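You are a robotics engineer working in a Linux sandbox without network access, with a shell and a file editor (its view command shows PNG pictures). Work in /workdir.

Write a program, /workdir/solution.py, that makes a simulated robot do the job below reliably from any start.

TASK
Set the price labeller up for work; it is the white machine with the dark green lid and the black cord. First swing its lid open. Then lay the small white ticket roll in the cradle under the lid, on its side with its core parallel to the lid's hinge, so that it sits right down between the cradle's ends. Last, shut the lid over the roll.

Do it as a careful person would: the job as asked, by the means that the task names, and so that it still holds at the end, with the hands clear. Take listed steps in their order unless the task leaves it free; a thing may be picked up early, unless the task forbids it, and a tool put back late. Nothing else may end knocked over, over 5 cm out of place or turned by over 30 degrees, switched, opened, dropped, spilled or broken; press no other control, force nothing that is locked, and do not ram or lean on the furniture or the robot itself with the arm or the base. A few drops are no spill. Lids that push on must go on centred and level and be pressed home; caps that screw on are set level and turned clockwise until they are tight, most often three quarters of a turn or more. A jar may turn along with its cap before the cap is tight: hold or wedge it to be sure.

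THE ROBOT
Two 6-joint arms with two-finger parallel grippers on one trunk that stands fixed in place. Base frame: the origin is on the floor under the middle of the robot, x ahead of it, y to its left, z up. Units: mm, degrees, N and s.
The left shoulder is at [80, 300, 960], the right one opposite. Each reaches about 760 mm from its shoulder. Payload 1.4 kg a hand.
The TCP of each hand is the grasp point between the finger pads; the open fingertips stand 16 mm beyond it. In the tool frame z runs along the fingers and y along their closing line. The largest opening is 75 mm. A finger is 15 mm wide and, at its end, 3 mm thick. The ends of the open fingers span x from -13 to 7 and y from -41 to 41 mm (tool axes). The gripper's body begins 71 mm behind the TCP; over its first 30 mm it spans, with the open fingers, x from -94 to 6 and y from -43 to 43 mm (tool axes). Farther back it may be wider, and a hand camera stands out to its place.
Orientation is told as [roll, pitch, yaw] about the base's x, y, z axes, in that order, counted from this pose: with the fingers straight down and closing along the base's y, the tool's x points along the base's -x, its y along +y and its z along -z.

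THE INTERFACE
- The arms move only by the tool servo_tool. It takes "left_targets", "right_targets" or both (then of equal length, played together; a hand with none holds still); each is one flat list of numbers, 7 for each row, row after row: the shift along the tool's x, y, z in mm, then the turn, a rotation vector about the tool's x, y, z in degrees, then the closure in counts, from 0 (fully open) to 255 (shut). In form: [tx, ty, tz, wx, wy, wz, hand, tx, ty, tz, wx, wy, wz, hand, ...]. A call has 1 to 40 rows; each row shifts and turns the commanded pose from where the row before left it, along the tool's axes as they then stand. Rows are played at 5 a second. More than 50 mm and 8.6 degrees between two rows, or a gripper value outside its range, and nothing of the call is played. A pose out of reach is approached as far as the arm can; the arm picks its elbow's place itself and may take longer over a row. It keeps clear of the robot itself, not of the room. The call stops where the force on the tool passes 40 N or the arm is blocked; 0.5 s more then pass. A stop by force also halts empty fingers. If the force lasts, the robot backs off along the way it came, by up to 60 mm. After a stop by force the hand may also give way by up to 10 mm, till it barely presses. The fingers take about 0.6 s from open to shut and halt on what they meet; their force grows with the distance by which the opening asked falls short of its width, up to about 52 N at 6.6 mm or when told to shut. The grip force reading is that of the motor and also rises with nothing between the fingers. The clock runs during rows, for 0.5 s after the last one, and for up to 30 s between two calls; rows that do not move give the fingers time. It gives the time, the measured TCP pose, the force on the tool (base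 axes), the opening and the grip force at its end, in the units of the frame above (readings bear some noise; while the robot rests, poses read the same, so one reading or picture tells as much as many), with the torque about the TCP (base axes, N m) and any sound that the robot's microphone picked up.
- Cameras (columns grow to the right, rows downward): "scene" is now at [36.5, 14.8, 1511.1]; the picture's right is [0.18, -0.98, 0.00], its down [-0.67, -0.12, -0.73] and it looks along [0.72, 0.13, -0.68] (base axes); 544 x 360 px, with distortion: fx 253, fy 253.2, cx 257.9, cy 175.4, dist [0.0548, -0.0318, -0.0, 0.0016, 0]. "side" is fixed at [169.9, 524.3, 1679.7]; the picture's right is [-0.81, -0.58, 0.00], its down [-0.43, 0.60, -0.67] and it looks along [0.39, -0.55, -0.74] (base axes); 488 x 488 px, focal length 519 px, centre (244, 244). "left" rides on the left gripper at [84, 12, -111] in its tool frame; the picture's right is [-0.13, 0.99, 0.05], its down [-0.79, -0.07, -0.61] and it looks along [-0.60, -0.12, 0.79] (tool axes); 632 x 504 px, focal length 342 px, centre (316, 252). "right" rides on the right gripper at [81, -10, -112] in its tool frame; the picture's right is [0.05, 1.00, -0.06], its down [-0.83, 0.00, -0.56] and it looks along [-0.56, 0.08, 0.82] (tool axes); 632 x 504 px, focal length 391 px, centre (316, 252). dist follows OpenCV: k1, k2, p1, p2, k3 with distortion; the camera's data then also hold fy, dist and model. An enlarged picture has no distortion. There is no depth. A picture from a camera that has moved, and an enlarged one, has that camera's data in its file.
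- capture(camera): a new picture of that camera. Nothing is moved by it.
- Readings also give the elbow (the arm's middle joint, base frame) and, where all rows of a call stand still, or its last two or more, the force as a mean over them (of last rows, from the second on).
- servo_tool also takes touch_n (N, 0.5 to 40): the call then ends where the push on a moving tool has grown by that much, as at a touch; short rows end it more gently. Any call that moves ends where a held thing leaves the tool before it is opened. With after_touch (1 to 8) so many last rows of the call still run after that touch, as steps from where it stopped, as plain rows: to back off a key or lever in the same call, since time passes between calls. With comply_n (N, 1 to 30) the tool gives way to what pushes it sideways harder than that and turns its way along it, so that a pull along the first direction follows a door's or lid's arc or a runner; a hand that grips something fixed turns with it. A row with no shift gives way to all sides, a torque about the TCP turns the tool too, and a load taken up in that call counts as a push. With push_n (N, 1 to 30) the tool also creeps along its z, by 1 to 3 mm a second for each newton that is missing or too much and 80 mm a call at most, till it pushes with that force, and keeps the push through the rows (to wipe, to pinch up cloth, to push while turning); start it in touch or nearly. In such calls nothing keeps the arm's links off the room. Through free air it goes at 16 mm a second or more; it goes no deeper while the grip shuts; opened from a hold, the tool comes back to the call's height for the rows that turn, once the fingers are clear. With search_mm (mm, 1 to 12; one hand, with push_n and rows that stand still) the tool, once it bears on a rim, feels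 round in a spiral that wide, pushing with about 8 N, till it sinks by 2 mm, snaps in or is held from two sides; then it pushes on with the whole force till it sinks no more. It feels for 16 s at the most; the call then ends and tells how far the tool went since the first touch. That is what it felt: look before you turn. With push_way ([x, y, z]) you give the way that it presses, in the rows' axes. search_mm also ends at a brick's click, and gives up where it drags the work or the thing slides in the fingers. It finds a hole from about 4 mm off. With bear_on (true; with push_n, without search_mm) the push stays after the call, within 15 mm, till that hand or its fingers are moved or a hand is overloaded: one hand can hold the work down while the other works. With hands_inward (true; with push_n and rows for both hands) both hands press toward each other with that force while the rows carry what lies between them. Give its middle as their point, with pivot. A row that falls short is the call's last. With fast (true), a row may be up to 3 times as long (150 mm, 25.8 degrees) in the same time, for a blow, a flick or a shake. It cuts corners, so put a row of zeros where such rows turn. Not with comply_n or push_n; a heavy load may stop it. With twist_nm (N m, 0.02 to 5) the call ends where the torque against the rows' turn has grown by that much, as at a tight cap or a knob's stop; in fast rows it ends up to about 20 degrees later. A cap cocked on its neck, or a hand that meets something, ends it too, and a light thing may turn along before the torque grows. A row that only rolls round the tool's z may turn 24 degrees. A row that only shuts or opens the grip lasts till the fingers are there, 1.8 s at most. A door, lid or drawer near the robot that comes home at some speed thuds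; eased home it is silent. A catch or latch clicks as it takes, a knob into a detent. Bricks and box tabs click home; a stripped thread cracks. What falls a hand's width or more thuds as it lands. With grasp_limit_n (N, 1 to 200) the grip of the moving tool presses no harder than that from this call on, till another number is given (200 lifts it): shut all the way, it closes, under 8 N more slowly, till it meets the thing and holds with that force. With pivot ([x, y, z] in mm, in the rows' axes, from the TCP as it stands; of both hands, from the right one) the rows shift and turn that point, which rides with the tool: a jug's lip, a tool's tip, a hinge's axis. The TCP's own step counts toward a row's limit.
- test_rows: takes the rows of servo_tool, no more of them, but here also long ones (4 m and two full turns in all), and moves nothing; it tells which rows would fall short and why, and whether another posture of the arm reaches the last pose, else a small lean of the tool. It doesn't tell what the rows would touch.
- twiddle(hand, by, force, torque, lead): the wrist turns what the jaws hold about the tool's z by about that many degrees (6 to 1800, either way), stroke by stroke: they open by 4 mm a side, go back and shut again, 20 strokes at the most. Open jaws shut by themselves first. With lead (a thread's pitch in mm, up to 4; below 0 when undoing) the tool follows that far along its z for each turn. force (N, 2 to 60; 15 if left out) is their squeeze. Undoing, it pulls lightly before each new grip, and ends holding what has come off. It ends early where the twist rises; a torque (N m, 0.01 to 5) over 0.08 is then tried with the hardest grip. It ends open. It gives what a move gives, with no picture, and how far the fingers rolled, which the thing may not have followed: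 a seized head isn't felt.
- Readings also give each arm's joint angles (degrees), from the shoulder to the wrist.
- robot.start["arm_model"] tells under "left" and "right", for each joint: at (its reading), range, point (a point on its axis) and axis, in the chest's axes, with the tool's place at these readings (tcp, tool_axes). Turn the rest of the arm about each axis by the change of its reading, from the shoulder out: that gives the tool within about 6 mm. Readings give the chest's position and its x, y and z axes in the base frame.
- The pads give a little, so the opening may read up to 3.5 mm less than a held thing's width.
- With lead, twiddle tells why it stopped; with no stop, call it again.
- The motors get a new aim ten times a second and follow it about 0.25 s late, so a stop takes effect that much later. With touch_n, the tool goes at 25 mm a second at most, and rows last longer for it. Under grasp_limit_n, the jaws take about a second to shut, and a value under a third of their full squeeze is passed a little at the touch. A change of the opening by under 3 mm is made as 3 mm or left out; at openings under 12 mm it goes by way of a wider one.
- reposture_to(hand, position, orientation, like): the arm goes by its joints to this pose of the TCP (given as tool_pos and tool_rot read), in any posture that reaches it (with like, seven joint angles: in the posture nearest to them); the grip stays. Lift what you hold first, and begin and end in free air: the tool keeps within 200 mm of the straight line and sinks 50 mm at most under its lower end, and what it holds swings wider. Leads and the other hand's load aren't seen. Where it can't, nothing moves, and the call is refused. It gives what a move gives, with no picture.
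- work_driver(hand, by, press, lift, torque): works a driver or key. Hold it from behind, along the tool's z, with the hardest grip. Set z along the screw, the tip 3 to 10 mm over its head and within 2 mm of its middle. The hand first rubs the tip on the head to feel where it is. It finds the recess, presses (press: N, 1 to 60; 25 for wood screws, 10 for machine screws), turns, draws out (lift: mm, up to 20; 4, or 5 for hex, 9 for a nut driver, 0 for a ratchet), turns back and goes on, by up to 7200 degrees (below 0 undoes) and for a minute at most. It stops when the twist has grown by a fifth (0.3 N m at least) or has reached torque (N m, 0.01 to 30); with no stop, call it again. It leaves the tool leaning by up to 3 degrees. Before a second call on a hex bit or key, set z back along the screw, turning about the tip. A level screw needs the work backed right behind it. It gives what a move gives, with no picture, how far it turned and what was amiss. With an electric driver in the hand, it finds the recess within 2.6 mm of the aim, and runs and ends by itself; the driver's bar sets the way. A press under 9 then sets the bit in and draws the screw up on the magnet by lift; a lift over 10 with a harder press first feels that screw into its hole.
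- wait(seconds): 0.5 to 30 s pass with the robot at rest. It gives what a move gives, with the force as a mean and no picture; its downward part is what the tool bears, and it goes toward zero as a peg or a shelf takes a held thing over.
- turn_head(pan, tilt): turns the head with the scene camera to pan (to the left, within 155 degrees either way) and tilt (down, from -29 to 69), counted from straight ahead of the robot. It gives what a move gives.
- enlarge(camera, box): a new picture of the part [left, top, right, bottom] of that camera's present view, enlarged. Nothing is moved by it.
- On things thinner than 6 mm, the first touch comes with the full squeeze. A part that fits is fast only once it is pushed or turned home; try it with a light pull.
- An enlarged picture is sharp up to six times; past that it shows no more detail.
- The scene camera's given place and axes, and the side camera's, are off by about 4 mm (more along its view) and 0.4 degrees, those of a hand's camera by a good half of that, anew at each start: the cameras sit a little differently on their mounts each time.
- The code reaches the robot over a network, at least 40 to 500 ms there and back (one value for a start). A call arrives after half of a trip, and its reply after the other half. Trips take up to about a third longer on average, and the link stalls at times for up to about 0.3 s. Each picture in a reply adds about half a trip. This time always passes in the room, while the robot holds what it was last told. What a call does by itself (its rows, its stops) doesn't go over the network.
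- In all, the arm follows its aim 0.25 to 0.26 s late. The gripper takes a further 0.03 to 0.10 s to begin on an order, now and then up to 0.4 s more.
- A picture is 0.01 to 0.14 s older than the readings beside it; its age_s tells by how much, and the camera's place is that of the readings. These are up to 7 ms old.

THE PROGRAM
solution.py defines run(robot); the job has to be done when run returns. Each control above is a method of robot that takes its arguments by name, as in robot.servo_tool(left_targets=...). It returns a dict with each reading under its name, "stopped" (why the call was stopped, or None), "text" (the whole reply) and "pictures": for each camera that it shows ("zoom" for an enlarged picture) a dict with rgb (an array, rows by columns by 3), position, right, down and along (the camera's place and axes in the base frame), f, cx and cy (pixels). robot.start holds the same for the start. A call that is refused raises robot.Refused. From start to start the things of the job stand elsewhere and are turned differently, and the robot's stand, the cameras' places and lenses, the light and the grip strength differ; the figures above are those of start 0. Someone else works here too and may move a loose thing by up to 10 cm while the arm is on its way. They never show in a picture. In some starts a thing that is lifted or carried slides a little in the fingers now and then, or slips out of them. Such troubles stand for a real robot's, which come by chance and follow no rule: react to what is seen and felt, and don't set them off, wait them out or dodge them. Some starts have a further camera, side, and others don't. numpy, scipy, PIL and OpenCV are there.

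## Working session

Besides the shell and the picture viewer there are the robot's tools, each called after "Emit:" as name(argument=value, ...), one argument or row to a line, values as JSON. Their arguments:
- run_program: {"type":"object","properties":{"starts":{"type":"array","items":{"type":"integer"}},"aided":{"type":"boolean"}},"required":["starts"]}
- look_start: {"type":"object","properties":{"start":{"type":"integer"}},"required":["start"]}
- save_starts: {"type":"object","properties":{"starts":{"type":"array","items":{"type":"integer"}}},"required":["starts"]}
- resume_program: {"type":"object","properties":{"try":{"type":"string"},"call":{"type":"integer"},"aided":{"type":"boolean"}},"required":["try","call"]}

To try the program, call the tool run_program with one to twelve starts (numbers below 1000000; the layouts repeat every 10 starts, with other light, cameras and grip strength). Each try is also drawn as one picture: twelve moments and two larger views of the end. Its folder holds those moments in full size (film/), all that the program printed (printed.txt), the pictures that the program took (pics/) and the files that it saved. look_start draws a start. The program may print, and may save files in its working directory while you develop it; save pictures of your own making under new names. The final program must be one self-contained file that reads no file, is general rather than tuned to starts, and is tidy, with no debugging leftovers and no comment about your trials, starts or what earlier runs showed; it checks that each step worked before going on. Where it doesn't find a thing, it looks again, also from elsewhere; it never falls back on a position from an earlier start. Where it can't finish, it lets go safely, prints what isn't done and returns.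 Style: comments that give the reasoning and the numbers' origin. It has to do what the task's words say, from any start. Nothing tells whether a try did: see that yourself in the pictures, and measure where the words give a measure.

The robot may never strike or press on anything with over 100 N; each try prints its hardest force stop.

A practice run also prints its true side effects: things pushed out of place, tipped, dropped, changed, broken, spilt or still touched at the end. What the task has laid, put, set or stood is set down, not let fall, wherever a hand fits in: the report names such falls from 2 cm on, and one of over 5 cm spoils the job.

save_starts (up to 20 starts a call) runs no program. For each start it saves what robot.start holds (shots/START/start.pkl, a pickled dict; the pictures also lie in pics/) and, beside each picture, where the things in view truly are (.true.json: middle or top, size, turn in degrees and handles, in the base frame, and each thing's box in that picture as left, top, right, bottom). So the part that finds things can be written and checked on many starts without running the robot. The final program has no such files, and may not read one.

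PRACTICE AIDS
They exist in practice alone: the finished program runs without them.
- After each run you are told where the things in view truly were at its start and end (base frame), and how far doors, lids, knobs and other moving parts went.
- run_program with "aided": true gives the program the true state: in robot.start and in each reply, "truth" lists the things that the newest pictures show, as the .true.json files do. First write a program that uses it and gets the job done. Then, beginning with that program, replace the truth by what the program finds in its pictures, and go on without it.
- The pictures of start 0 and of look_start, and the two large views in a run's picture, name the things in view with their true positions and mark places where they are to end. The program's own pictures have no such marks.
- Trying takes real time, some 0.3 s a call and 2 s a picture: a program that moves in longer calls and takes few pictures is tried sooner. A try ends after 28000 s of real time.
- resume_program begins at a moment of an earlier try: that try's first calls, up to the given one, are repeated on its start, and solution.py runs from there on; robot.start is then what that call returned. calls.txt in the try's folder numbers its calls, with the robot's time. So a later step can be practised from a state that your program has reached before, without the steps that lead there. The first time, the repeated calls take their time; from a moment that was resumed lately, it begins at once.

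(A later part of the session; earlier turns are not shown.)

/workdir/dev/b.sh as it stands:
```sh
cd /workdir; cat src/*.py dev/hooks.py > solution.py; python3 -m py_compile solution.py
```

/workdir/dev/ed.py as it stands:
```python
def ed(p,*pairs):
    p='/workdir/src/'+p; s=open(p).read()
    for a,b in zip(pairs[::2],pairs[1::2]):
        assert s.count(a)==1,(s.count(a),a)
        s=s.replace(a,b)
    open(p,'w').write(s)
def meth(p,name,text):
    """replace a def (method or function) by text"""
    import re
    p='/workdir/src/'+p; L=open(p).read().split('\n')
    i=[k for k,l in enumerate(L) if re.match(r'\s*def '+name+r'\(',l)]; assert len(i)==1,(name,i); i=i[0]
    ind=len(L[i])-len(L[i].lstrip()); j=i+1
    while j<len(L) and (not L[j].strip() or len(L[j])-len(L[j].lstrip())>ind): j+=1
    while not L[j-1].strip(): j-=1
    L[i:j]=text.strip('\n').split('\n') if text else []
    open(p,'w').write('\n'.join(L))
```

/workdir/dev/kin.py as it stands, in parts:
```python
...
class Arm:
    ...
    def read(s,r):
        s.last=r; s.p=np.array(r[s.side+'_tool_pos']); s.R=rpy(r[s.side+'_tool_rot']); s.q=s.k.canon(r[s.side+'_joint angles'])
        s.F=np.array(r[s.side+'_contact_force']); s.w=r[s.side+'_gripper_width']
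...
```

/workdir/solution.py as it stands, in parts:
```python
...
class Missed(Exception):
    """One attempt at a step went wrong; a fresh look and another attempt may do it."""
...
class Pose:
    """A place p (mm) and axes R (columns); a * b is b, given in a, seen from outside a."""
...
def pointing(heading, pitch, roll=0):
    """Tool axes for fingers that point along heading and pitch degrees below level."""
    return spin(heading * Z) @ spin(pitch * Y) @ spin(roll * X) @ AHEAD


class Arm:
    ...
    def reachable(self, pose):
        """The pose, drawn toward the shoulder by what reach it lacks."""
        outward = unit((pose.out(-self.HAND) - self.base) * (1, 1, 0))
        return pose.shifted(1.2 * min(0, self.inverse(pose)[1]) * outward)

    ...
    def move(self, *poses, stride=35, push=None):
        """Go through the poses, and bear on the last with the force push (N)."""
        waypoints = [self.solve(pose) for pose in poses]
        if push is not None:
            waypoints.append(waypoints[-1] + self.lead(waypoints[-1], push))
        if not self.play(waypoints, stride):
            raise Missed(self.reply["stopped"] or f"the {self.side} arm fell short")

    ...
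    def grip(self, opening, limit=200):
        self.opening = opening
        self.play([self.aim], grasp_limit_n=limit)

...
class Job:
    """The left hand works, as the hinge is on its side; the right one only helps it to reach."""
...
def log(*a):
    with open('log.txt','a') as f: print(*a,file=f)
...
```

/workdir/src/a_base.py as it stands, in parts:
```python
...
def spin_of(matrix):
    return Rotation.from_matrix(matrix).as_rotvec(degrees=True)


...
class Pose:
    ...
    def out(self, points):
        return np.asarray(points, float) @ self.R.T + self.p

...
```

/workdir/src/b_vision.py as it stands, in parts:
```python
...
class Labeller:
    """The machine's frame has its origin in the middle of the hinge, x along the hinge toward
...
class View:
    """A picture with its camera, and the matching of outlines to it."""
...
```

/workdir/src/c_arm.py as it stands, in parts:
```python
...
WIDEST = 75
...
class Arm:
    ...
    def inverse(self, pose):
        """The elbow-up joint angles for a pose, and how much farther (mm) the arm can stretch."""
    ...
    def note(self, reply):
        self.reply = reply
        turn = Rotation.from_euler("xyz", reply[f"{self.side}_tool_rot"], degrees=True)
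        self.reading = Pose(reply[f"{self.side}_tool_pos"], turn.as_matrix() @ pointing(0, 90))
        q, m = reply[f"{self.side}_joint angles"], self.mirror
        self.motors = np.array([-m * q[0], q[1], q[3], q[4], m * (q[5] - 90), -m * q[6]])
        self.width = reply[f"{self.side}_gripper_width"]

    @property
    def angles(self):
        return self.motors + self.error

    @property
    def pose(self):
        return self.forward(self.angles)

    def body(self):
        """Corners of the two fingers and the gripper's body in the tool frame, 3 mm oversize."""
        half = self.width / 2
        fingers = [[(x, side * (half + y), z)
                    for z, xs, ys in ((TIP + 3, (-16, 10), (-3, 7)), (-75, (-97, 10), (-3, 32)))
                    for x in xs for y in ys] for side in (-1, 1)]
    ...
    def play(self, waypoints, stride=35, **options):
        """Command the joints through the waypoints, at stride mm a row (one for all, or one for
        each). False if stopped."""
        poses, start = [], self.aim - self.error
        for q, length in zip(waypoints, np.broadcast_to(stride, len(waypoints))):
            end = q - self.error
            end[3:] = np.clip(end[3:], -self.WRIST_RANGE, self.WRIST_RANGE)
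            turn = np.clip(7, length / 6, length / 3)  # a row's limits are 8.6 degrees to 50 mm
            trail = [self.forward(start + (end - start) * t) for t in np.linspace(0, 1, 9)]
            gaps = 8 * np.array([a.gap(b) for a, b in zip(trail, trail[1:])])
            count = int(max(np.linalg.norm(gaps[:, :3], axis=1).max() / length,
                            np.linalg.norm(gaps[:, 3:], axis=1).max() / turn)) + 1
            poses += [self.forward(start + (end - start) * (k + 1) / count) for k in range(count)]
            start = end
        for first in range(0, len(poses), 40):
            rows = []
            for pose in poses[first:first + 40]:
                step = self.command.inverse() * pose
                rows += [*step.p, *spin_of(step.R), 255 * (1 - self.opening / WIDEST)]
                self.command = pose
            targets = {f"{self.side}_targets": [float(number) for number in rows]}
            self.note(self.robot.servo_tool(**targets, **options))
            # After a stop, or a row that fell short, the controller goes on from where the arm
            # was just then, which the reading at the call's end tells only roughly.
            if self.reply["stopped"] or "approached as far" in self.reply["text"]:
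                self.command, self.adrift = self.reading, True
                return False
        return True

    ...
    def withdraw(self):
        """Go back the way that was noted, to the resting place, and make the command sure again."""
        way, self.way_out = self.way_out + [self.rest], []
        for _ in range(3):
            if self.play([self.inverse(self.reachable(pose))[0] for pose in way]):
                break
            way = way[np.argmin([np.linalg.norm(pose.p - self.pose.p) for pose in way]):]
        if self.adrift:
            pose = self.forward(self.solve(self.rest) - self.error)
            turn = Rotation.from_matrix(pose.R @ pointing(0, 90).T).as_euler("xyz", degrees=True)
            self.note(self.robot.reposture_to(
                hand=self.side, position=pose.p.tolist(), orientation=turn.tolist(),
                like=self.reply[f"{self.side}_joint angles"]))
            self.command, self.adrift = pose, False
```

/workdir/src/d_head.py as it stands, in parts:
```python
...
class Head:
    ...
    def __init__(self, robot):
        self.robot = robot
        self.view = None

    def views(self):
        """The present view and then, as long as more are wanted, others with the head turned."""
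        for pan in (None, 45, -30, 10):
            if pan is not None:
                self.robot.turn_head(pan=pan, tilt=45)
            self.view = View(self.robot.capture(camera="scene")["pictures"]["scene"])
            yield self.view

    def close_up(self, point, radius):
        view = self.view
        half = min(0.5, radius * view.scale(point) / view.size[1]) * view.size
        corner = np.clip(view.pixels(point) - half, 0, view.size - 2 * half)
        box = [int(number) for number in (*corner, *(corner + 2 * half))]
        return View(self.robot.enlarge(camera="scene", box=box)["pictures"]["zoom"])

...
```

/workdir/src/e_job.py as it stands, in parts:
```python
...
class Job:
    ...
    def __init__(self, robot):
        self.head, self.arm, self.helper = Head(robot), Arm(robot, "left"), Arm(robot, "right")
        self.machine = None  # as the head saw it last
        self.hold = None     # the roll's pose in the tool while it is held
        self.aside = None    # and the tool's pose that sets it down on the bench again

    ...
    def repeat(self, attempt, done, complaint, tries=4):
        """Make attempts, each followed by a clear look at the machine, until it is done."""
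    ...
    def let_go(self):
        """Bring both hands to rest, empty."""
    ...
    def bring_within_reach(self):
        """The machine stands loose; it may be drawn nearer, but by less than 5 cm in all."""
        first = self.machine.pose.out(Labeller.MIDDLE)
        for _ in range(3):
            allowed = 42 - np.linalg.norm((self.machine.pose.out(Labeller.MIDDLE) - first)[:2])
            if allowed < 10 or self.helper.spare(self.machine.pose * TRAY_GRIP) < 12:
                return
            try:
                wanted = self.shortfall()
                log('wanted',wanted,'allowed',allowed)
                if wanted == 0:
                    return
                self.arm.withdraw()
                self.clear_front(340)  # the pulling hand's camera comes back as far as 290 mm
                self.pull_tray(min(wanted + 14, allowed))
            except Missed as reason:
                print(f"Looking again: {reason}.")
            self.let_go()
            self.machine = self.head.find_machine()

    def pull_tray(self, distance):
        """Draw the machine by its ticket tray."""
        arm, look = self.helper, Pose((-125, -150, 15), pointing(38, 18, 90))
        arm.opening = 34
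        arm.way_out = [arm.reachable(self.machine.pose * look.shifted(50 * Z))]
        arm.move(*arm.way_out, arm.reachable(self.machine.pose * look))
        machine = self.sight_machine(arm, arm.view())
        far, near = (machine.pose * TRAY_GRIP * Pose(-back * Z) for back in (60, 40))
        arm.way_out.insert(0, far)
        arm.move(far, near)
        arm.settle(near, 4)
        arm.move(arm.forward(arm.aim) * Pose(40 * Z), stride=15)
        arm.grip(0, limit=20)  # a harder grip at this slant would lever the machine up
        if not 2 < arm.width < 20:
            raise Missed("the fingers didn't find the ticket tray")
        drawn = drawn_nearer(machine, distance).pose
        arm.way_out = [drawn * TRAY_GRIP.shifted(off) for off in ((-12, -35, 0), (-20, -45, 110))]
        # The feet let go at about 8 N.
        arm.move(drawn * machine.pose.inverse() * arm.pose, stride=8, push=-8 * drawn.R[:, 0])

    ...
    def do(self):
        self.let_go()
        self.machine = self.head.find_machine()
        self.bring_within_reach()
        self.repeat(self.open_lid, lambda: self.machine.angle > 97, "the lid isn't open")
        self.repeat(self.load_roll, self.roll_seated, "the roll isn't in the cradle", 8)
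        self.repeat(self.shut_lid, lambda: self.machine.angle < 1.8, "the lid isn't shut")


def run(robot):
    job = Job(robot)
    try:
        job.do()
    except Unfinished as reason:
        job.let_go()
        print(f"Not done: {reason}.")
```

Emit:
run_program(
  starts=[10,14,16,27,22],
  aided=true,
)

```text
start 10: the program ran to its end; ended at 185 s after 96 calls; force stops 0; side effects: none; picture: runs/021_start10/film.png
truly, at the start (base frame, mm): labeller roll lid middle [746.0, 87.0, 976.0], turned to 9.6 degrees (shut 0.0, open 105.0); ticket roll middle [481.0, 62.0, 888.0], turned -97.0 degrees; right bench drawer middle [453.0, 139.0, 740.0], slid to 0.0 (shut 0.0, open 330.0); delivery note middle [604.0, -138.0, 859.0], turned -93.0 degrees; ink pad middle [742.0, -218.0, 867.0], turned -96.0 degrees; print key middle [712.0, 1.0, 961.0], slid to -0.0 (shut 0.0, open 2.0)
truly, at the end (base frame, mm): labeller roll lid middle [746.0, 89.0, 965.0], turned to -0.0 degrees (shut 0.0, open 105.0); ticket roll middle [747.0, 89.0, 922.0], turned 88.0 degrees; delivery note middle [604.0, -138.0, 859.0], turned -93.0 degrees; ink pad middle [742.0, -218.0, 867.0], turned -96.0 degrees; toilet gel cap middle [707.0, 704.0, 1054.0], turned -113.0 degrees; toilet gel bottle middle [707.0, 704.0, 953.0], turned -113.0 degrees; right bench drawer middle [453.0, 139.0, 740.0], slid to 0.0 (shut 0.0, open 330.0); print key middle [710.0, 4.0, 961.0], slid to -0.0 (shut 0.0, open 2.0); boxed bulb middle [798.0, 626.0, 917.0], turned -94.0 degrees
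truly, parts that move: labeller roll lid turns from 0 (shut) to 105 (open) degrees: 9.6 at the start, -0 to 105 on the way, -0 at the end; right bench drawer slides from 0 (shut) to 330 (open) mm: 0 at the start, 0 to 0 on the way, 0 at the end; print key slides from 0 (shut) to 2 (open) mm: -0 at the start, -0 to -0 on the way, -0 at the end; clear key slides from 0 (shut) to 2 (open) mm: -0 at the start, -0 to -0 on the way, -0 at the end; surface spray trigger turns from 0 (shut) to 20 (open) degrees: -0 at the start, -0 to -0 on the way, -0 at the end
Looking again: emulated slip.

start 14: the program ran to its end; ended at 160 s after 107 calls; force stops 0; side effects: none; picture: runs/021_start14/film.png
truly, at the start (base frame, mm): labeller roll lid middle [784.0, 176.0, 975.0], turned to -0.0 degrees (shut 0.0, open 105.0); ticket roll middle [494.0, 93.0, 897.0], turned 117.0 degrees; right bench drawer middle [487.0, 202.0, 750.0], slid to 0.0 (shut 0.0, open 330.0); delivery note middle [663.0, -60.0, 869.0], turned -87.0 degrees
truly, at the end (base frame, mm): labeller roll lid middle [782.0, 176.0, 975.0], turned to -0.0 degrees (shut 0.0, open 105.0); ticket roll middle [780.0, 176.0, 932.0], turned 92.0 degrees; right bench drawer middle [487.0, 202.0, 750.0], slid to 0.0 (shut 0.0, open 330.0); delivery note middle [663.0, -60.0, 869.0], turned -87.0 degrees; boxed bulb middle [721.0, 725.0, 926.0], turned -114.0 degrees
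truly, parts that move: labeller roll lid turns from 0 (shut) to 105 (open) degrees: -0 at the start, -0 to 105 on the way, -0 at the end; right bench drawer slides from 0 (shut) to 330 (open) mm: 0 at the start, 0 to 0 on the way, 0 at the end; print key slides from 0 (shut) to 2 (open) mm: -0 at the start, -0 to -0 on the way, -0 at the end; clear key slides from 0 (shut) to 2 (open) mm: -0 at the start, -0 to -0 on the way, -0 at the end; surface spray trigger turns from 0 (shut) to 20 (open) degrees: -0 at the start, -0 to -0 on the way, -0 at the end
Looking again: emulated slip.

start 16: the program ran to its end; ended at 173 s after 107 calls; force stops 0; side effects: none; picture: runs/021_start16/film.png
truly, at the start (base frame, mm): labeller roll lid middle [779.0, 154.0, 970.0], turned to 10.9 degrees (shut 0.0, open 105.0); ticket roll middle [487.0, 92.0, 880.0], turned -35.0 degrees; right bench drawer middle [481.0, 157.0, 732.0], slid to 0.0 (shut 0.0, open 330.0); delivery note middle [675.0, -92.0, 852.0], turned -83.0 degrees; print key middle [760.0, 63.0, 953.0], slid to -0.0 (shut 0.0, open 2.0)
truly, at the end (base frame, mm): labeller roll lid middle [778.0, 157.0, 957.0], turned to -0.0 degrees (shut 0.0, open 105.0); ticket roll middle [776.0, 157.0, 914.0], turned 93.0 degrees; delivery note middle [675.0, -92.0, 852.0], turned -83.0 degrees; right bench drawer middle [481.0, 157.0, 732.0], slid to 0.0 (shut 0.0, open 330.0)
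truly, parts that move: labeller roll lid turns from 0 (shut) to 105 (open) degrees: 10.9 at the start, -0 to 105 on the way, -0 at the end; right bench drawer slides from 0 (shut) to 330 (open) mm: 0 at the start, 0 to 0 on the way, 0 at the end; print key slides from 0 (shut) to 2 (open) mm: -0 at the start, -0 to -0 on the way, -0 at the end; clear key slides from 0 (shut) to 2 (open) mm: -0 at the start, -0 to -0 on the way, -0 at the end; surface spray trigger turns from 0 (shut) to 20 (open) degrees: -0 at the start, -0 to -0 on the way, -0 at the end
Looking again: emulated slip.

start 27: the program ran to its end; ended at 151 s after 89 calls; force stops 0; side effects: none; picture: runs/021_start27/film.png
truly, at the start (base frame, mm): labeller roll lid middle [789.0, 267.0, 967.0], turned to -0.0 degrees (shut 0.0, open 105.0); ticket roll middle [501.0, 182.0, 890.0], turned -177.0 degrees; right bench drawer middle [491.0, 276.0, 742.0], slid to 0.0 (shut 0.0, open 330.0); delivery note middle [682.0, 24.0, 861.0], turned -84.0 degrees; print key middle [768.0, 178.0, 963.0], slid to -0.0 (shut 0.0, open 2.0); clear key middle [823.0, 183.0, 963.0], slid to -0.0 (shut 0.0, open 2.0)
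truly, at the end (base frame, mm): labeller roll lid middle [789.0, 265.0, 967.0], turned to -0.0 degrees (shut 0.0, open 105.0); ticket roll middle [793.0, 269.0, 924.0], turned 94.0 degrees; right bench drawer middle [491.0, 276.0, 742.0], slid to 0.0 (shut 0.0, open 330.0); print key middle [769.0, 176.0, 963.0], slid to -0.0 (shut 0.0, open 2.0)
truly, parts that move: labeller roll lid turns from 0 (shut) to 105 (open) degrees: -0 at the start, -0 to 105 on the way, -0 at the end; right bench drawer slides from 0 (shut) to 330 (open) mm: 0 at the start, 0 to 0 on the way, 0 at the end; print key slides from 0 (shut) to 2 (open) mm: -0 at the start, -0 to -0 on the way, -0 at the end; clear key slides from 0 (shut) to 2 (open) mm: -0 at the start, -0 to -0 on the way, -0 at the end; surface spray trigger turns from 0 (shut) to 20 (open) degrees: -0 at the start, -0 to -0 on the way, -0 at the end
Looking again: emulated slip.

start 22: the program ran to its end; ended at 193 s after 121 calls; force stops 0; side effects: none; picture: runs/021_start22/film.png
truly, at the start (base frame, mm): labeller roll lid middle [757.0, 22.0, 992.0], turned to 16.8 degrees (shut 0.0, open 105.0); ticket roll middle [490.0, -1.0, 895.0], turned 79.0 degrees; labeller roll bay top [757.0, 22.0, 902.0], turned -1.0 degrees; right bench drawer middle [462.0, 64.0, 748.0], slid to 0.0 (shut 0.0, open 330.0); delivery note middle [621.0, -209.0, 867.0], turned -91.0 degrees; ink pad middle [785.0, -258.0, 875.0], turned -79.0 degrees
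truly, at the end (base frame, mm): labeller roll lid middle [733.0, 30.0, 973.0], turned to -0.0 degrees (shut 0.0, open 105.0); ticket roll middle [727.0, 32.0, 930.0], turned -104.0 degrees; delivery note middle [621.0, -209.0, 867.0], turned -91.0 degrees; print key middle [683.0, -47.0, 969.0], slid to -0.0 (shut 0.0, open 2.0); ink pad middle [785.0, -258.0, 875.0], turned -79.0 degrees; toilet gel cap middle [686.0, 721.0, 1062.0], turned -164.0 degrees; clear key middle [736.0, -60.0, 969.0], slid to -0.0 (shut 0.0, open 2.0); boxed bulb middle [802.0, 533.0, 924.0], turned -64.0 degrees; toilet gel bottle middle [686.0, 721.0, 961.0], turned -164.0 degrees
truly, parts that move: labeller roll lid turns from 0 (shut) to 105 (open) degrees: 16.8 at the start, -0 to 105 on the way, -0 at the end; right bench drawer slides from 0 (shut) to 330 (open) mm: 0 at the start, 0 to 0 on the way, 0 at the end; print key slides from 0 (shut) to 2 (open) mm: -0 at the start, -0 to -0 on the way, -0 at the end; clear key slides from 0 (shut) to 2 (open) mm: -0 at the start, -0 to -0 on the way, -0 at the end; surface spray trigger turns from 0 (shut) to 20 (open) degrees: -0 at the start, -0 to -0 on the way, -0 at the end
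Looking again: emulated slip.
```

```bash
cd /workdir && python3 dev/s.py 021
```

```text
021_start10 H(749,154,-2)10 m88 want0/42 m84 d-8 H104 ROLL(478,61) r88 r87 !!emulated slip. H104 ROLL(604,76) r89 r91 aside H104 ROLL(445,199) r87 r91 h91 m78 sink13 h89 sink11 dz0 H104 b100(1,-68,0.02) m79 press20 click H(750,157,-3)-0
021_start14 H(791,256,2)-0 m80 d-8 tug11 H(785,252,4)106 ROLL(499,103) r91 r88 aside H106 ROLL(444,209) r86 r82 thud@grip<ov !!emulated slip. H106 ROLL(636,179) r90 r88 aside H106 ROLL(443,211) r82 r86 h96 m81 sink18 h96 sink18 dz1 H106 b95(-3,-68,-0.02) m83 press20 click H(789,256,2)-0
021_start16 H(777,217,7)11 m86 d-15 H103 ROLL(491,89) r92 r92 aside H103 ROLL(448,191) r90 r91 !!emulated slip. H103 ROLL(605,147) r90 r89 aside H103 ROLL(445,192) r85 r92 h98 m84 sink19 h98 sink21 dz-3 H103 b93(-2,-66,-0.04) m80 press20 click H-0
021_start22 H(746,88,-1)17 m82 want24/42 ROLL(478,1) r85 r91 aside m75 tray w9.3 H(736,93,-12)17 m86 want0/13 m90 d-8 H106 ROLL(442,206) r99 r96 thud@grip<ov !!emulated slip. H106 ROLL(610,41) r93 r84 aside H106 ROLL(443,205) r95 r96 h99 m85 sink15 h98 sink15 dz6 STOP[grip<lay_roll:l 157.8 grip<lay_roll at [70] H106 b99(-6,-65,-0.02) m89 press20 click H(739,98,-14)-0
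021_start27 H(782,339,6)-0 m85 d-8 tug11 H106 ROLL(500,188) r89 r94 !!emulated slip. H106 ROLL(656,230) r91 r89 aside H106 ROLL(446,205) r95 r95 h95 m78 sink19 h95 sink20 dz-2 H106 b96(3,-63,-0.05) m84 press20 click H-0
```

```bash
cd /workdir && cat > dev/slip2.py <<'E'
# ---- emulate a slip between overlook and bay
_sm2=Job.sight_machine; _once=[]
def sm2(s,arm,view):
    m=_sm2(s,arm,view)
    if s.holding and not _once:
        _once.append(1)
        t=(abs(arm.outlook)*7.3)%1
        tool=pointing(0,20); x=-130+80*t
        log('SLIP at',x)
        arm.move(arm.reachable(m.pose*Pose((x,-65,75)-tool@s.hold.p,tool)),stride=20)
        arm.grip(62); arm.grip(0)
        raise Missed(f'emulated slip {x:.0f}')
    return m
Job.sight_machine=sm2
E
sh dev/b.sh; cat dev/slip2.py >> solution.py
```

```text
(no output)
```

Emit:
run_program(
  starts=[10,27,22,38],
  aided=true,
)

```text
start 10: the program ran to its end; ended at 177 s after 92 calls; force stops 0; side effects: none; picture: runs/022_start10/film.png
truly, at the start (base frame, mm): labeller roll lid middle [746.0, 87.0, 976.0], turned to 9.6 degrees (shut 0.0, open 105.0); ticket roll middle [481.0, 62.0, 888.0], turned -97.0 degrees; right bench drawer middle [453.0, 139.0, 740.0], slid to 0.0 (shut 0.0, open 330.0); delivery note middle [604.0, -138.0, 859.0], turned -93.0 degrees; ink pad middle [742.0, -218.0, 867.0], turned -96.0 degrees; print key middle [712.0, 1.0, 961.0], slid to -0.0 (shut 0.0, open 2.0)
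truly, at the end (base frame, mm): labeller roll lid middle [746.0, 89.0, 965.0], turned to -0.0 degrees (shut 0.0, open 105.0); ticket roll middle [760.0, 88.0, 922.0], turned -92.0 degrees; delivery note middle [604.0, -138.0, 859.0], turned -93.0 degrees; ink pad middle [742.0, -218.0, 867.0], turned -96.0 degrees; toilet gel cap middle [707.0, 704.0, 1054.0], turned -113.0 degrees; toilet gel bottle middle [707.0, 704.0, 953.0], turned -113.0 degrees; right bench drawer middle [453.0, 139.0, 740.0], slid to 0.0 (shut 0.0, open 330.0); print key middle [710.0, 5.0, 961.0], slid to -0.0 (shut 0.0, open 2.0); boxed bulb middle [798.0, 626.0, 917.0], turned -94.0 degrees
truly, parts that move: labeller roll lid turns from 0 (shut) to 105 (open) degrees: 9.6 at the start, -0 to 105 on the way, -0 at the end; right bench drawer slides from 0 (shut) to 330 (open) mm: 0 at the start, 0 to 0 on the way, 0 at the end; print key slides from 0 (shut) to 2 (open) mm: -0 at the start, -0 to -0 on the way, -0 at the end; clear key slides from 0 (shut) to 2 (open) mm: -0 at the start, -0 to -0 on the way, -0 at the end; surface spray trigger turns from 0 (shut) to 20 (open) degrees: -0 at the start, -0 to -0 on the way, -0 at the end
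Looking again: emulated slip -112.

start 27: the program ran to its end; ended at 124 s after 74 calls; force stops 0; side effects: none; picture: runs/022_start27/film.png
truly, at the start (base frame, mm): labeller roll lid middle [789.0, 267.0, 967.0], turned to -0.0 degrees (shut 0.0, open 105.0); ticket roll middle [501.0, 182.0, 890.0], turned -177.0 degrees; right bench drawer middle [491.0, 276.0, 742.0], slid to 0.0 (shut 0.0, open 330.0); delivery note middle [682.0, 24.0, 861.0], turned -84.0 degrees; print key middle [768.0, 178.0, 963.0], slid to -0.0 (shut 0.0, open 2.0); clear key middle [823.0, 183.0, 963.0], slid to -0.0 (shut 0.0, open 2.0)
truly, at the end (base frame, mm): labeller roll lid middle [789.0, 266.0, 967.0], turned to -0.0 degrees (shut 0.0, open 105.0); ticket roll middle [808.0, 268.0, 924.0], turned -85.0 degrees; right bench drawer middle [491.0, 276.0, 742.0], slid to 0.0 (shut 0.0, open 330.0); print key middle [768.0, 176.0, 963.0], slid to -0.0 (shut 0.0, open 2.0)
truly, parts that move: labeller roll lid turns from 0 (shut) to 105 (open) degrees: -0 at the start, -0 to 105 on the way, -0 at the end; right bench drawer slides from 0 (shut) to 330 (open) mm: 0 at the start, 0 to 0 on the way, 0 at the end; print key slides from 0 (shut) to 2 (open) mm: -0 at the start, -0 to -0 on the way, -0 at the end; clear key slides from 0 (shut) to 2 (open) mm: -0 at the start, -0 to -0 on the way, -0 at the end; surface spray trigger turns from 0 (shut) to 20 (open) degrees: -0 at the start, -0 to -0 on the way, -0 at the end
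Looking again: emulated slip -102.

start 22: the program ran to its end; ended at 173 s after 110 calls; force stops 0; side effects: none; picture: runs/022_start22/film.png
truly, at the start (base frame, mm): labeller roll lid middle [757.0, 22.0, 992.0], turned to 16.8 degrees (shut 0.0, open 105.0); ticket roll middle [490.0, -1.0, 895.0], turned 79.0 degrees; labeller roll bay top [757.0, 22.0, 902.0], turned -1.0 degrees; right bench drawer middle [462.0, 64.0, 748.0], slid to 0.0 (shut 0.0, open 330.0); delivery note middle [621.0, -209.0, 867.0], turned -91.0 degrees; ink pad middle [785.0, -258.0, 875.0], turned -79.0 degrees
truly, at the end (base frame, mm): labeller roll lid middle [731.0, 33.0, 973.0], turned to -0.0 degrees (shut 0.0, open 105.0); ticket roll middle [739.0, 30.0, 930.0], turned 76.0 degrees; delivery note middle [621.0, -209.0, 867.0], turned -91.0 degrees; print key middle [681.0, -44.0, 969.0], slid to -0.0 (shut 0.0, open 2.0); ink pad middle [785.0, -258.0, 875.0], turned -79.0 degrees; toilet gel cap middle [686.0, 721.0, 1062.0], turned -164.0 degrees; clear key middle [734.0, -57.0, 969.0], slid to -0.0 (shut 0.0, open 2.0); boxed bulb middle [802.0, 533.0, 924.0], turned -64.0 degrees; toilet gel bottle middle [686.0, 721.0, 961.0], turned -164.0 degrees
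truly, parts that move: labeller roll lid turns from 0 (shut) to 105 (open) degrees: 16.8 at the start, -0 to 105 on the way, -0 at the end; right bench drawer slides from 0 (shut) to 330 (open) mm: 0 at the start, 0 to 0 on the way, 0 at the end; print key slides from 0 (shut) to 2 (open) mm: -0 at the start, -0 to -0 on the way, -0 at the end; clear key slides from 0 (shut) to 2 (open) mm: -0 at the start, -0 to -0 on the way, -0 at the end; surface spray trigger turns from 0 (shut) to 20 (open) degrees: -0 at the start, -0 to -0 on the way, -0 at the end
Looking again: emulated slip -90.

start 38: the program ran to its end; ended at 125 s after 78 calls; force stops 0; side effects: none; picture: runs/022_start38/film.png
truly, at the start (base frame, mm): labeller roll lid middle [764.0, 235.0, 960.0], turned to -0.0 degrees (shut 0.0, open 105.0); ticket roll middle [486.0, 123.0, 883.0], turned 112.0 degrees; right bench drawer middle [467.0, 253.0, 735.0], slid to 0.0 (shut 0.0, open 330.0); print key middle [741.0, 147.0, 956.0], slid to -0.0 (shut 0.0, open 2.0); delivery note middle [650.0, -4.0, 854.0], turned -86.0 degrees; clear key middle [796.0, 151.0, 956.0], slid to -0.0 (shut 0.0, open 2.0)
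truly, at the end (base frame, mm): labeller roll lid middle [764.0, 237.0, 960.0], turned to -0.0 degrees (shut 0.0, open 105.0); ticket roll middle [778.0, 242.0, 917.0], turned 96.0 degrees; right bench drawer middle [467.0, 253.0, 735.0], slid to 0.0 (shut 0.0, open 330.0); delivery note middle [650.0, -4.0, 854.0], turned -86.0 degrees; print key middle [739.0, 149.0, 956.0], slid to -0.0 (shut 0.0, open 2.0)
truly, parts that move: labeller roll lid turns from 0 (shut) to 105 (open) degrees: -0 at the start, -0 to 105 on the way, -0 at the end; right bench drawer slides from 0 (shut) to 330 (open) mm: 0 at the start, 0 to 0 on the way, 0 at the end; print key slides from 0 (shut) to 2 (open) mm: -0 at the start, -0 to -0 on the way, -0 at the end; clear key slides from 0 (shut) to 2 (open) mm: -0 at the start, -0 to -0 on the way, -0 at the end; surface spray trigger turns from 0 (shut) to 20 (open) degrees: -0 at the start, -0 to -0 on the way, -0 at the end
Looking again: emulated slip -85.
```

```bash
cd /workdir && python3 dev/s.py 022
```

```text
022_start10 H(749,154,-2)10 m87 want0/42 m81 d-8 H105 ROLL(478,61) r87 r92 aside H105 ROLL(451,197) r94 r89 h91 m80 thud@grip<sm2 !!emulated slip -112. H105 ROLL(608,94 lying) r94 r97 h85(-1,-4,-7°) m74 sink23 h92 sink22 dz1 H105 b94(14,-68,0.03) m78 press20 click H(750,157,-4)-0
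022_start22 H(746,88,-1)17 m83 want24/42 ROLL(478,1) r84 r88 aside m75 tray w10.1 H(732,96,-12)17 m89 d-8 H105 ROLL(441,205) r95 r95 h96 m86 !!emulated slip -90. H105 ROLL(626,42 lying) r83 r84 h82(-2,-4,-10°) m88 sink22 h89 sink22 dz8 STOP[grip<lay_roll:l 138.1 grip<lay_roll at [70] H105 b98(8,-67,-0.00) m89 press20 click H(737,101,-14)-0
022_start27 H(782,339,6)-0 m84 d-8 tug11 H106 ROLL(501,188) r92 r92 h93 m85 thud@grip<sm2 !!emulated slip -102. H106 ROLL(662,255 lying) r93 r93 h90 m87 sink31 h100 sink32 dz-0 H106 b97(18,-66,-0.03) m82 press20 click H-0
022_start38 H(752,295,4)-0 m77 d-8 tug13 H106 ROLL(477,117) r92 r95 h96 m82 thud@grip<sm2 !!emulated slip -85. H106 ROLL(631,218 lying) r95 r87 h88(0,-2,-6°) m82 sink14 h92 sink14 dz2 H105 b96(14,-63,0.04) m83 press20 click H-0
```

```bash
cd /workdir && python3 - <<'E'
exec(open('dev/ed.py').read())
ed('d_head.py','''        self.view = None
''','''        self.camera = self.view = None
''','''self.robot.enlarge(camera="scene", box=box)''','''self.robot.enlarge(camera=self.camera, box=box)''')
meth('d_head.py','views','''
    def views(self):
        """The present view and then, as long as more are wanted, others: with the head turned,
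        and from the side camera where there is one."""
        looks = [("scene", pan) for pan in (None, 45, -30, 10)]
        if "side" in self.robot.start["pictures"]:
            looks.append(("side", None))
        for camera, pan in looks:
            if pan is not None:
                self.robot.turn_head(pan=pan, tilt=45)
            self.camera = camera
            self.view = View(self.robot.capture(camera=camera)["pictures"][camera])
            yield self.view
''')
ed('c_arm.py','''            self.note(self.robot.reposture_to(
                hand=self.side, position=pose.p.tolist(), orientation=turn.tolist(),
                like=self.reply[f"{self.side}_joint angles"]))
            self.command, self.adrift = pose, False''','''            with contextlib.suppress(self.robot.Refused):
                self.note(self.robot.reposture_to(
                    hand=self.side, position=pose.p.tolist(), orientation=turn.tolist(),
                    like=self.reply[f"{self.side}_joint angles"]))
                self.command, self.adrift = pose, False''',
'''            rows = []
            for pose in poses[first:first + 40]:
                step = self.command.inverse() * pose
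                rows += [*step.p, *spin_of(step.R), 255 * (1 - self.opening / WIDEST)]
                self.command = pose
            targets = {f"{self.side}_targets": [float(number) for number in rows]}
            self.note(self.robot.servo_tool(**targets, **options))
''','''            part, rows = poses[first:first + 40], []
            for before, pose in zip([self.command] + part, part):
                step = before.inverse() * pose
                rows += [*step.p, *spin_of(step.R), 255 * (1 - self.opening / WIDEST)]
            targets = {f"{self.side}_targets": [float(number) for number in rows]}
            self.note(self.robot.servo_tool(**targets, **options))
            self.command = part[-1]
''')
ed('e_job.py','''        first = self.machine.pose.out(Labeller.MIDDLE)
''','',
'''allowed = 42 - np.linalg.norm((self.machine.pose.out(Labeller.MIDDLE) - first)[:2])''','allowed = 42 - self.strayed',
'''        self.hold = None     #''','''        self.home = None     # where its middle stood at first
        self.hold = None     #''',
'''    @property
    def holding(self):''','''    @property
    def strayed(self):
        return np.linalg.norm((self.machine.pose.out(Labeller.MIDDLE) - self.home)[:2])

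    @property
    def holding(self):''',
'''        self.bring_within_reach()
''','''        self.home = self.machine.pose.out(Labeller.MIDDLE)
        self.bring_within_reach()
''',
'''"the lid isn't shut")
''','''"the lid isn't shut")
        self.repeat(lambda: self.pull_tray(-25), lambda: self.strayed < 44,
                    "the labeller is loaded and shut, but stands out of its place", 2)
''',
'"""Draw the machine by its ticket tray."""','"""Draw the machine nearer by its ticket tray; a distance below 0 pushes it back."""',
'''        # The feet let go at about 8 N.
        arm.move(drawn * machine.pose.inverse() * arm.pose, stride=8, push=-8 * drawn.R[:, 0])''',
'''        drag = -8 * np.sign(distance) * drawn.R[:, 0]  # the feet let go at about 8 N
        arm.move(drawn * machine.pose.inverse() * arm.pose, stride=8, push=drag)''',
'''    except Unfinished as reason:
        job.let_go()
''','''    except (Unfinished, robot.Refused) as reason:
        with contextlib.suppress(robot.Refused):
            job.let_go()
''')
E
cat >> dev/hooks.py <<'E'
_do=Job.do
def do(s):
    try: _do(s)
    finally: log('PRINT END strayed',round(s.strayed))
Job.do=do
E
sh dev/b.sh
```

```text
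(no output)
```

Emit:
run_program(
  starts=[101,212,323,434,545,656,767,878,989,1090],
  aided=true,
)

```text
start 101: the program ran to its end; ended at 114 s after 68 calls; force stops 0; side effects: none; picture: runs/023_start101/film.png
truly, at the start (base frame, mm): labeller roll lid middle [753.0, 69.0, 975.0], turned to -0.0 degrees (shut 0.0, open 105.0); ticket roll middle [481.0, 13.0, 898.0], turned -97.0 degrees; right bench drawer middle [464.0, 143.0, 750.0], slid to 0.0 (shut 0.0, open 330.0); delivery note middle [595.0, -144.0, 869.0], turned -97.0 degrees; ink pad middle [766.0, -186.0, 877.0], turned -88.0 degrees
truly, at the end (base frame, mm): labeller roll lid middle [753.0, 84.0, 975.0], turned to -0.0 degrees (shut 0.0, open 105.0); ticket roll middle [756.0, 89.0, 932.0], turned -103.0 degrees; delivery note middle [595.0, -144.0, 869.0], turned -97.0 degrees; ink pad middle [766.0, -186.0, 877.0], turned -88.0 degrees; boxed bulb middle [767.0, 601.0, 927.0], turned -83.0 degrees; right bench drawer middle [464.0, 143.0, 750.0], slid to 0.0 (shut 0.0, open 330.0); print key middle [705.0, 6.0, 971.0], slid to -0.0 (shut 0.0, open 2.0)
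truly, parts that move: labeller roll lid turns from 0 (shut) to 105 (open) degrees: -0 at the start, -0 to 105 on the way, -0 at the end; right bench drawer slides from 0 (shut) to 330 (open) mm: 0 at the start, 0 to 0 on the way, 0 at the end; print key slides from 0 (shut) to 2 (open) mm: -0 at the start, -0 to -0 on the way, -0 at the end; clear key slides from 0 (shut) to 2 (open) mm: -0 at the start, -0 to -0 on the way, -0 at the end; surface spray trigger turns from 0 (shut) to 20 (open) degrees: -0 at the start, -0 to -0 on the way, -0 at the end

start 212: the program ran to its end; ended at 135 s after 80 calls; force stops 0; side effects: none; picture: runs/023_start212/film.png
truly, at the start (base frame, mm): labeller roll lid middle [757.0, 22.0, 992.0], turned to 16.8 degrees (shut 0.0, open 105.0); ticket roll middle [490.0, -1.0, 895.0], turned 79.0 degrees; labeller roll bay top [757.0, 22.0, 902.0], turned -1.0 degrees; right bench drawer middle [462.0, 64.0, 748.0], slid to 0.0 (shut 0.0, open 330.0); delivery note middle [621.0, -209.0, 867.0], turned -91.0 degrees; ink pad middle [785.0, -258.0, 875.0], turned -79.0 degrees
truly, at the end (base frame, mm): labeller roll lid middle [729.0, 32.0, 973.0], turned to -0.0 degrees (shut 0.0, open 105.0); ticket roll middle [724.0, 34.0, 930.0], turned 74.0 degrees; delivery note middle [621.0, -209.0, 867.0], turned -91.0 degrees; print key middle [678.0, -45.0, 969.0], slid to -0.0 (shut 0.0, open 2.0); ink pad middle [785.0, -258.0, 875.0], turned -79.0 degrees; toilet gel cap middle [686.0, 721.0, 1062.0], turned -164.0 degrees; clear key middle [732.0, -59.0, 969.0], slid to -0.0 (shut 0.0, open 2.0); boxed bulb middle [802.0, 533.0, 924.0], turned -64.0 degrees; toilet gel bottle middle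 [686.0, 721.0, 961.0], turned -164.0 degrees
truly, parts that move: labeller roll lid turns from 0 (shut) to 105 (open) degrees: 16.8 at the start, -0 to 105 on the way, -0 at the end; right bench drawer slides from 0 (shut) to 330 (open) mm: 0 at the start, 0 to 0 on the way, 0 at the end; print key slides from 0 (shut) to 2 (open) mm: -0 at the start, -0 to -0 on the way, -0 at the end; clear key slides from 0 (shut) to 2 (open) mm: -0 at the start, -0 to -0 on the way, -0 at the end; surface spray trigger turns from 0 (shut) to 20 (open) degrees: -0 at the start, -0 to -0 on the way, -0 at the end

start 323: the program ran to its end; ended at 149 s after 88 calls; force stops 0; side effects: none; picture: runs/023_start323/film.png
truly, at the start (base frame, mm): labeller roll lid middle [772.0, 138.0, 973.0], turned to -0.0 degrees (shut 0.0, open 105.0); ticket roll middle [480.0, 130.0, 895.0], turned -54.0 degrees; right bench drawer middle [482.0, 210.0, 748.0], slid to 0.0 (shut 0.0, open 330.0); delivery note middle [614.0, -76.0, 867.0], turned -96.0 degrees; print key middle [732.0, 55.0, 969.0], slid to -0.0 (shut 0.0, open 2.0); ink pad middle [822.0, -117.0, 875.0], turned -91.0 degrees
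truly, at the end (base frame, mm): labeller roll lid middle [762.0, 143.0, 973.0], turned to -0.0 degrees (shut 0.0, open 105.0); ticket roll middle [769.0, 144.0, 930.0], turned -101.0 degrees; delivery note middle [614.0, -76.0, 867.0], turned -96.0 degrees; right bench drawer middle [482.0, 210.0, 748.0], slid to 0.0 (shut 0.0, open 330.0)
truly, parts that move: labeller roll lid turns from 0 (shut) to 105 (open) degrees: -0 at the start, -0 to 105 on the way, -0 at the end; right bench drawer slides from 0 (shut) to 330 (open) mm: 0 at the start, 0 to 0 on the way, 0 at the end; print key slides from 0 (shut) to 2 (open) mm: -0 at the start, -0 to -0 on the way, -0 at the end; clear key slides from 0 (shut) to 2 (open) mm: -0 at the start, -0 to -0 on the way, -0 at the end; surface spray trigger turns from 0 (shut) to 20 (open) degrees: -0 at the start, -0 to -0 on the way, -0 at the end

start 434: the program ran to its end; ended at 147 s after 71 calls; force stops 0; side effects: none; picture: runs/023_start434/film.png
truly, at the start (base frame, mm): labeller roll lid middle [784.0, 176.0, 975.0], turned to -0.0 degrees (shut 0.0, open 105.0); ticket roll middle [494.0, 93.0, 897.0], turned 117.0 degrees; right bench drawer middle [487.0, 202.0, 750.0], slid to 0.0 (shut 0.0, open 330.0); delivery note middle [663.0, -60.0, 869.0], turned -87.0 degrees
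truly, at the end (base frame, mm): labeller roll lid middle [783.0, 177.0, 975.0], turned to -0.0 degrees (shut 0.0, open 105.0); ticket roll middle [787.0, 178.0, 932.0], turned 92.0 degrees; right bench drawer middle [487.0, 202.0, 750.0], slid to 0.0 (shut 0.0, open 330.0); delivery note middle [663.0, -60.0, 869.0], turned -87.0 degrees; boxed bulb middle [721.0, 725.0, 926.0], turned -114.0 degrees
truly, parts that move: labeller roll lid turns from 0 (shut) to 105 (open) degrees: -0 at the start, -0 to 105 on the way, -0 at the end; right bench drawer slides from 0 (shut) to 330 (open) mm: 0 at the start, 0 to 0 on the way, 0 at the end; print key slides from 0 (shut) to 2 (open) mm: -0 at the start, -0 to -0 on the way, -0 at the end; clear key slides from 0 (shut) to 2 (open) mm: -0 at the start, -0 to -0 on the way, -0 at the end; surface spray trigger turns from 0 (shut) to 20 (open) degrees: -0 at the start, -0 to -0 on the way, -0 at the end

start 545: the program ran to its end; ended at 168 s after 102 calls; force stops 0; side effects: none; picture: runs/023_start545/film.png
truly, at the start (base frame, mm): labeller roll lid middle [768.0, 42.0, 980.0], turned to 10.1 degrees (shut 0.0, open 105.0); ticket roll middle [504.0, -40.0, 891.0], turned 85.0 degrees; delivery note middle [646.0, -195.0, 863.0], turned -87.0 degrees; right bench drawer middle [471.0, 67.0, 743.0], slid to 0.0 (shut 0.0, open 330.0); boxed bulb middle [686.0, 579.0, 920.0], turned -18.0 degrees; ink pad middle [840.0, -254.0, 871.0], turned -79.0 degrees; print key middle [742.0, -47.0, 964.0], slid to -0.0 (shut 0.0, open 2.0)
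truly, at the end (base frame, mm): labeller roll lid middle [742.0, 61.0, 968.0], turned to -0.0 degrees (shut 0.0, open 105.0); ticket roll middle [739.0, 62.0, 926.0], turned 80.0 degrees; delivery note middle [646.0, -195.0, 863.0], turned -87.0 degrees; boxed bulb middle [686.0, 579.0, 920.0], turned -18.0 degrees; toilet gel cap middle [714.0, 676.0, 1057.0], turned -117.0 degrees; toilet gel bottle middle [714.0, 676.0, 957.0], turned -117.0 degrees; print key middle [697.0, -19.0, 964.0], slid to -0.0 (shut 0.0, open 2.0); clear key middle [751.0, -29.0, 964.0], slid to -0.0 (shut 0.0, open 2.0)
truly, parts that move: labeller roll lid turns from 0 (shut) to 105 (open) degrees: 10.1 at the start, -0 to 105 on the way, -0 at the end; right bench drawer slides from 0 (shut) to 330 (open) mm: 0 at the start, 0 to 0 on the way, 0 at the end; print key slides from 0 (shut) to 2 (open) mm: -0 at the start, -0 to -0 on the way, -0 at the end; clear key slides from 0 (shut) to 2 (open) mm: -0 at the start, -0 to -0 on the way, -0 at the end; surface spray trigger turns from 0 (shut) to 20 (open) degrees: -0 at the start, -0 to -0 on the way, -0 at the end
Looking again: stopped in row 14 (right hand): the held thing left the tool; the commanded pose is now the measured one.

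start 656: the program ran to its end; ended at 131 s after 69 calls; force stops 0; side effects: none; picture: runs/023_start656/film.png
truly, at the start (base frame, mm): labeller roll lid middle [779.0, 154.0, 970.0], turned to 10.9 degrees (shut 0.0, open 105.0); ticket roll middle [487.0, 92.0, 880.0], turned -35.0 degrees; right bench drawer middle [481.0, 157.0, 732.0], slid to 0.0 (shut 0.0, open 330.0); delivery note middle [675.0, -92.0, 852.0], turned -83.0 degrees; print key middle [760.0, 63.0, 953.0], slid to -0.0 (shut 0.0, open 2.0)
truly, at the end (base frame, mm): labeller roll lid middle [779.0, 155.0, 957.0], turned to -0.0 degrees (shut 0.0, open 105.0); ticket roll middle [784.0, 157.0, 914.0], turned -77.0 degrees; delivery note middle [675.0, -92.0, 852.0], turned -83.0 degrees; right bench drawer middle [481.0, 157.0, 732.0], slid to 0.0 (shut 0.0, open 330.0)
truly, parts that move: labeller roll lid turns from 0 (shut) to 105 (open) degrees: 10.9 at the start, -0 to 105 on the way, -0 at the end; right bench drawer slides from 0 (shut) to 330 (open) mm: 0 at the start, 0 to 0 on the way, 0 at the end; print key slides from 0 (shut) to 2 (open) mm: -0 at the start, -0 to -0 on the way, -0 at the end; clear key slides from 0 (shut) to 2 (open) mm: -0 at the start, -0 to -0 on the way, -0 at the end; surface spray trigger turns from 0 (shut) to 20 (open) degrees: -0 at the start, -0 to -0 on the way, -0 at the end

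start 767: the program ran to its end; ended at 123 s after 71 calls; force stops 0; side effects: none; picture: runs/023_start767/film.png
truly, at the start (base frame, mm): labeller roll lid middle [789.0, 267.0, 967.0], turned to -0.0 degrees (shut 0.0, open 105.0); ticket roll middle [501.0, 182.0, 890.0], turned -177.0 degrees; right bench drawer middle [491.0, 276.0, 742.0], slid to 0.0 (shut 0.0, open 330.0); delivery note middle [682.0, 24.0, 861.0], turned -84.0 degrees; print key middle [768.0, 178.0, 963.0], slid to -0.0 (shut 0.0, open 2.0); clear key middle [823.0, 183.0, 963.0], slid to -0.0 (shut 0.0, open 2.0)
truly, at the end (base frame, mm): labeller roll lid middle [788.0, 268.0, 967.0], turned to -0.0 degrees (shut 0.0, open 105.0); ticket roll middle [791.0, 272.0, 924.0], turned -81.0 degrees; right bench drawer middle [491.0, 276.0, 742.0], slid to 0.0 (shut 0.0, open 330.0); print key middle [767.0, 178.0, 963.0], slid to -0.0 (shut 0.0, open 2.0)
truly, parts that move: labeller roll lid turns from 0 (shut) to 105 (open) degrees: -0 at the start, -0 to 105 on the way, -0 at the end; right bench drawer slides from 0 (shut) to 330 (open) mm: 0 at the start, 0 to 0 on the way, 0 at the end; print key slides from 0 (shut) to 2 (open) mm: -0 at the start, -0 to -0 on the way, -0 at the end; clear key slides from 0 (shut) to 2 (open) mm: -0 at the start, -0 to -0 on the way, -0 at the end; surface spray trigger turns from 0 (shut) to 20 (open) degrees: -0 at the start, -0 to -0 on the way, -0 at the end

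start 878: the program ran to its end; ended at 127 s after 73 calls; force stops 0; side effects: none; picture: runs/023_start878/film.png
truly, at the start (base frame, mm): labeller roll lid middle [764.0, 235.0, 960.0], turned to -0.0 degrees (shut 0.0, open 105.0); ticket roll middle [486.0, 123.0, 883.0], turned 112.0 degrees; right bench drawer middle [467.0, 253.0, 735.0], slid to 0.0 (shut 0.0, open 330.0); print key middle [741.0, 147.0, 956.0], slid to -0.0 (shut 0.0, open 2.0); delivery note middle [650.0, -4.0, 854.0], turned -86.0 degrees; clear key middle [796.0, 151.0, 956.0], slid to -0.0 (shut 0.0, open 2.0)
truly, at the end (base frame, mm): labeller roll lid middle [763.0, 240.0, 960.0], turned to -0.0 degrees (shut 0.0, open 105.0); ticket roll middle [761.0, 242.0, 917.0], turned 90.0 degrees; right bench drawer middle [467.0, 253.0, 735.0], slid to 0.0 (shut 0.0, open 330.0); print key middle [736.0, 153.0, 956.0], slid to -0.0 (shut 0.0, open 2.0); delivery note middle [650.0, -4.0, 854.0], turned -86.0 degrees
truly, parts that move: labeller roll lid turns from 0 (shut) to 105 (open) degrees: -0 at the start, -0 to 105 on the way, -0 at the end; right bench drawer slides from 0 (shut) to 330 (open) mm: 0 at the start, 0 to 0 on the way, 0 at the end; print key slides from 0 (shut) to 2 (open) mm: -0 at the start, -0 to -0 on the way, -0 at the end; clear key slides from 0 (shut) to 2 (open) mm: -0 at the start, -0 to -0 on the way, -0 at the end; surface spray trigger turns from 0 (shut) to 20 (open) degrees: -0 at the start, -0 to -0 on the way, -0 at the end

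start 989: the program ran to its end; ended at 135 s after 79 calls; force stops 0; side effects: none; picture: runs/023_start989/film.png
truly, at the start (base frame, mm): labeller roll lid middle [773.0, 14.0, 967.0], turned to -0.0 degrees (shut 0.0, open 105.0); ticket roll middle [487.0, 0.0, 890.0], turned 66.0 degrees; delivery note middle [616.0, -200.0, 862.0], turned -97.0 degrees; right bench drawer middle [484.0, 87.0, 742.0], slid to 0.0 (shut 0.0, open 330.0); ink pad middle [779.0, -255.0, 870.0], turned -95.0 degrees; print key middle [734.0, -69.0, 963.0], slid to -0.0 (shut 0.0, open 2.0)
truly, at the end (base frame, mm): labeller roll lid middle [747.0, 22.0, 967.0], turned to -0.0 degrees (shut 0.0, open 105.0); ticket roll middle [738.0, 31.0, 924.0], turned 72.0 degrees; delivery note middle [616.0, -200.0, 862.0], turned -97.0 degrees; print key middle [692.0, -51.0, 963.0], slid to -0.0 (shut 0.0, open 2.0); ink pad middle [779.0, -255.0, 870.0], turned -95.0 degrees; clear key middle [744.0, -68.0, 963.0], slid to -0.0 (shut 0.0, open 2.0)
truly, parts that move: labeller roll lid turns from 0 (shut) to 105 (open) degrees: -0 at the start, -0 to 105 on the way, -0 at the end; right bench drawer slides from 0 (shut) to 330 (open) mm: 0 at the start, 0 to 0 on the way, 0 at the end; print key slides from 0 (shut) to 2 (open) mm: -0 at the start, -0 to -0 on the way, -0 at the end; clear key slides from 0 (shut) to 2 (open) mm: -0 at the start, -0 to -0 on the way, -0 at the end; surface spray trigger turns from 0 (shut) to 20 (open) degrees: -0 at the start, -0 to -0 on the way, -0 at the end

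start 1090: the program ran to its end; ended at 117 s after 67 calls; force stops 0; side effects: none; picture: runs/023_start1090/film.png
truly, at the start (base frame, mm): labeller roll lid middle [746.0, 87.0, 976.0], turned to 9.6 degrees (shut 0.0, open 105.0); ticket roll middle [481.0, 62.0, 888.0], turned -97.0 degrees; labeller roll bay top [746.0, 89.0, 894.0], turned -3.0 degrees; right bench drawer middle [453.0, 139.0, 740.0], slid to 0.0 (shut 0.0, open 330.0); delivery note middle [604.0, -138.0, 859.0], turned -93.0 degrees; ink pad middle [742.0, -218.0, 867.0], turned -96.0 degrees; print key middle [712.0, 1.0, 961.0], slid to -0.0 (shut 0.0, open 2.0)
truly, at the end (base frame, mm): labeller roll lid middle [746.0, 87.0, 965.0], turned to -0.0 degrees (shut 0.0, open 105.0); ticket roll middle [741.0, 88.0, 922.0], turned -94.0 degrees; labeller roll bay top [746.0, 90.0, 894.0], turned -3.0 degrees; delivery note middle [604.0, -138.0, 859.0], turned -93.0 degrees; ink pad middle [742.0, -218.0, 867.0], turned -96.0 degrees; toilet gel cap middle [707.0, 704.0, 1054.0], turned -113.0 degrees; toilet gel bottle middle [707.0, 704.0, 953.0], turned -113.0 degrees; right bench drawer middle [453.0, 139.0, 740.0], slid to 0.0 (shut 0.0, open 330.0); print key middle [711.0, 2.0, 961.0], slid to -0.0 (shut 0.0, open 2.0); boxed bulb middle [798.0, 626.0, 917.0], turned -94.0 degrees
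truly, parts that move: labeller roll lid turns from 0 (shut) to 105 (open) degrees: 9.6 at the start, -0 to 105 on the way, -0 at the end; right bench drawer slides from 0 (shut) to 330 (open) mm: 0 at the start, 0 to 0 on the way, 0 at the end; print key slides from 0 (shut) to 2 (open) mm: -0 at the start, -0 to -0 on the way, -0 at the end; clear key slides from 0 (shut) to 2 (open) mm: -0 at the start, -0 to -0 on the way, -0 at the end; surface spray trigger turns from 0 (shut) to 20 (open) degrees: -0 at the start, -0 to -0 on the way, -0 at the end
```

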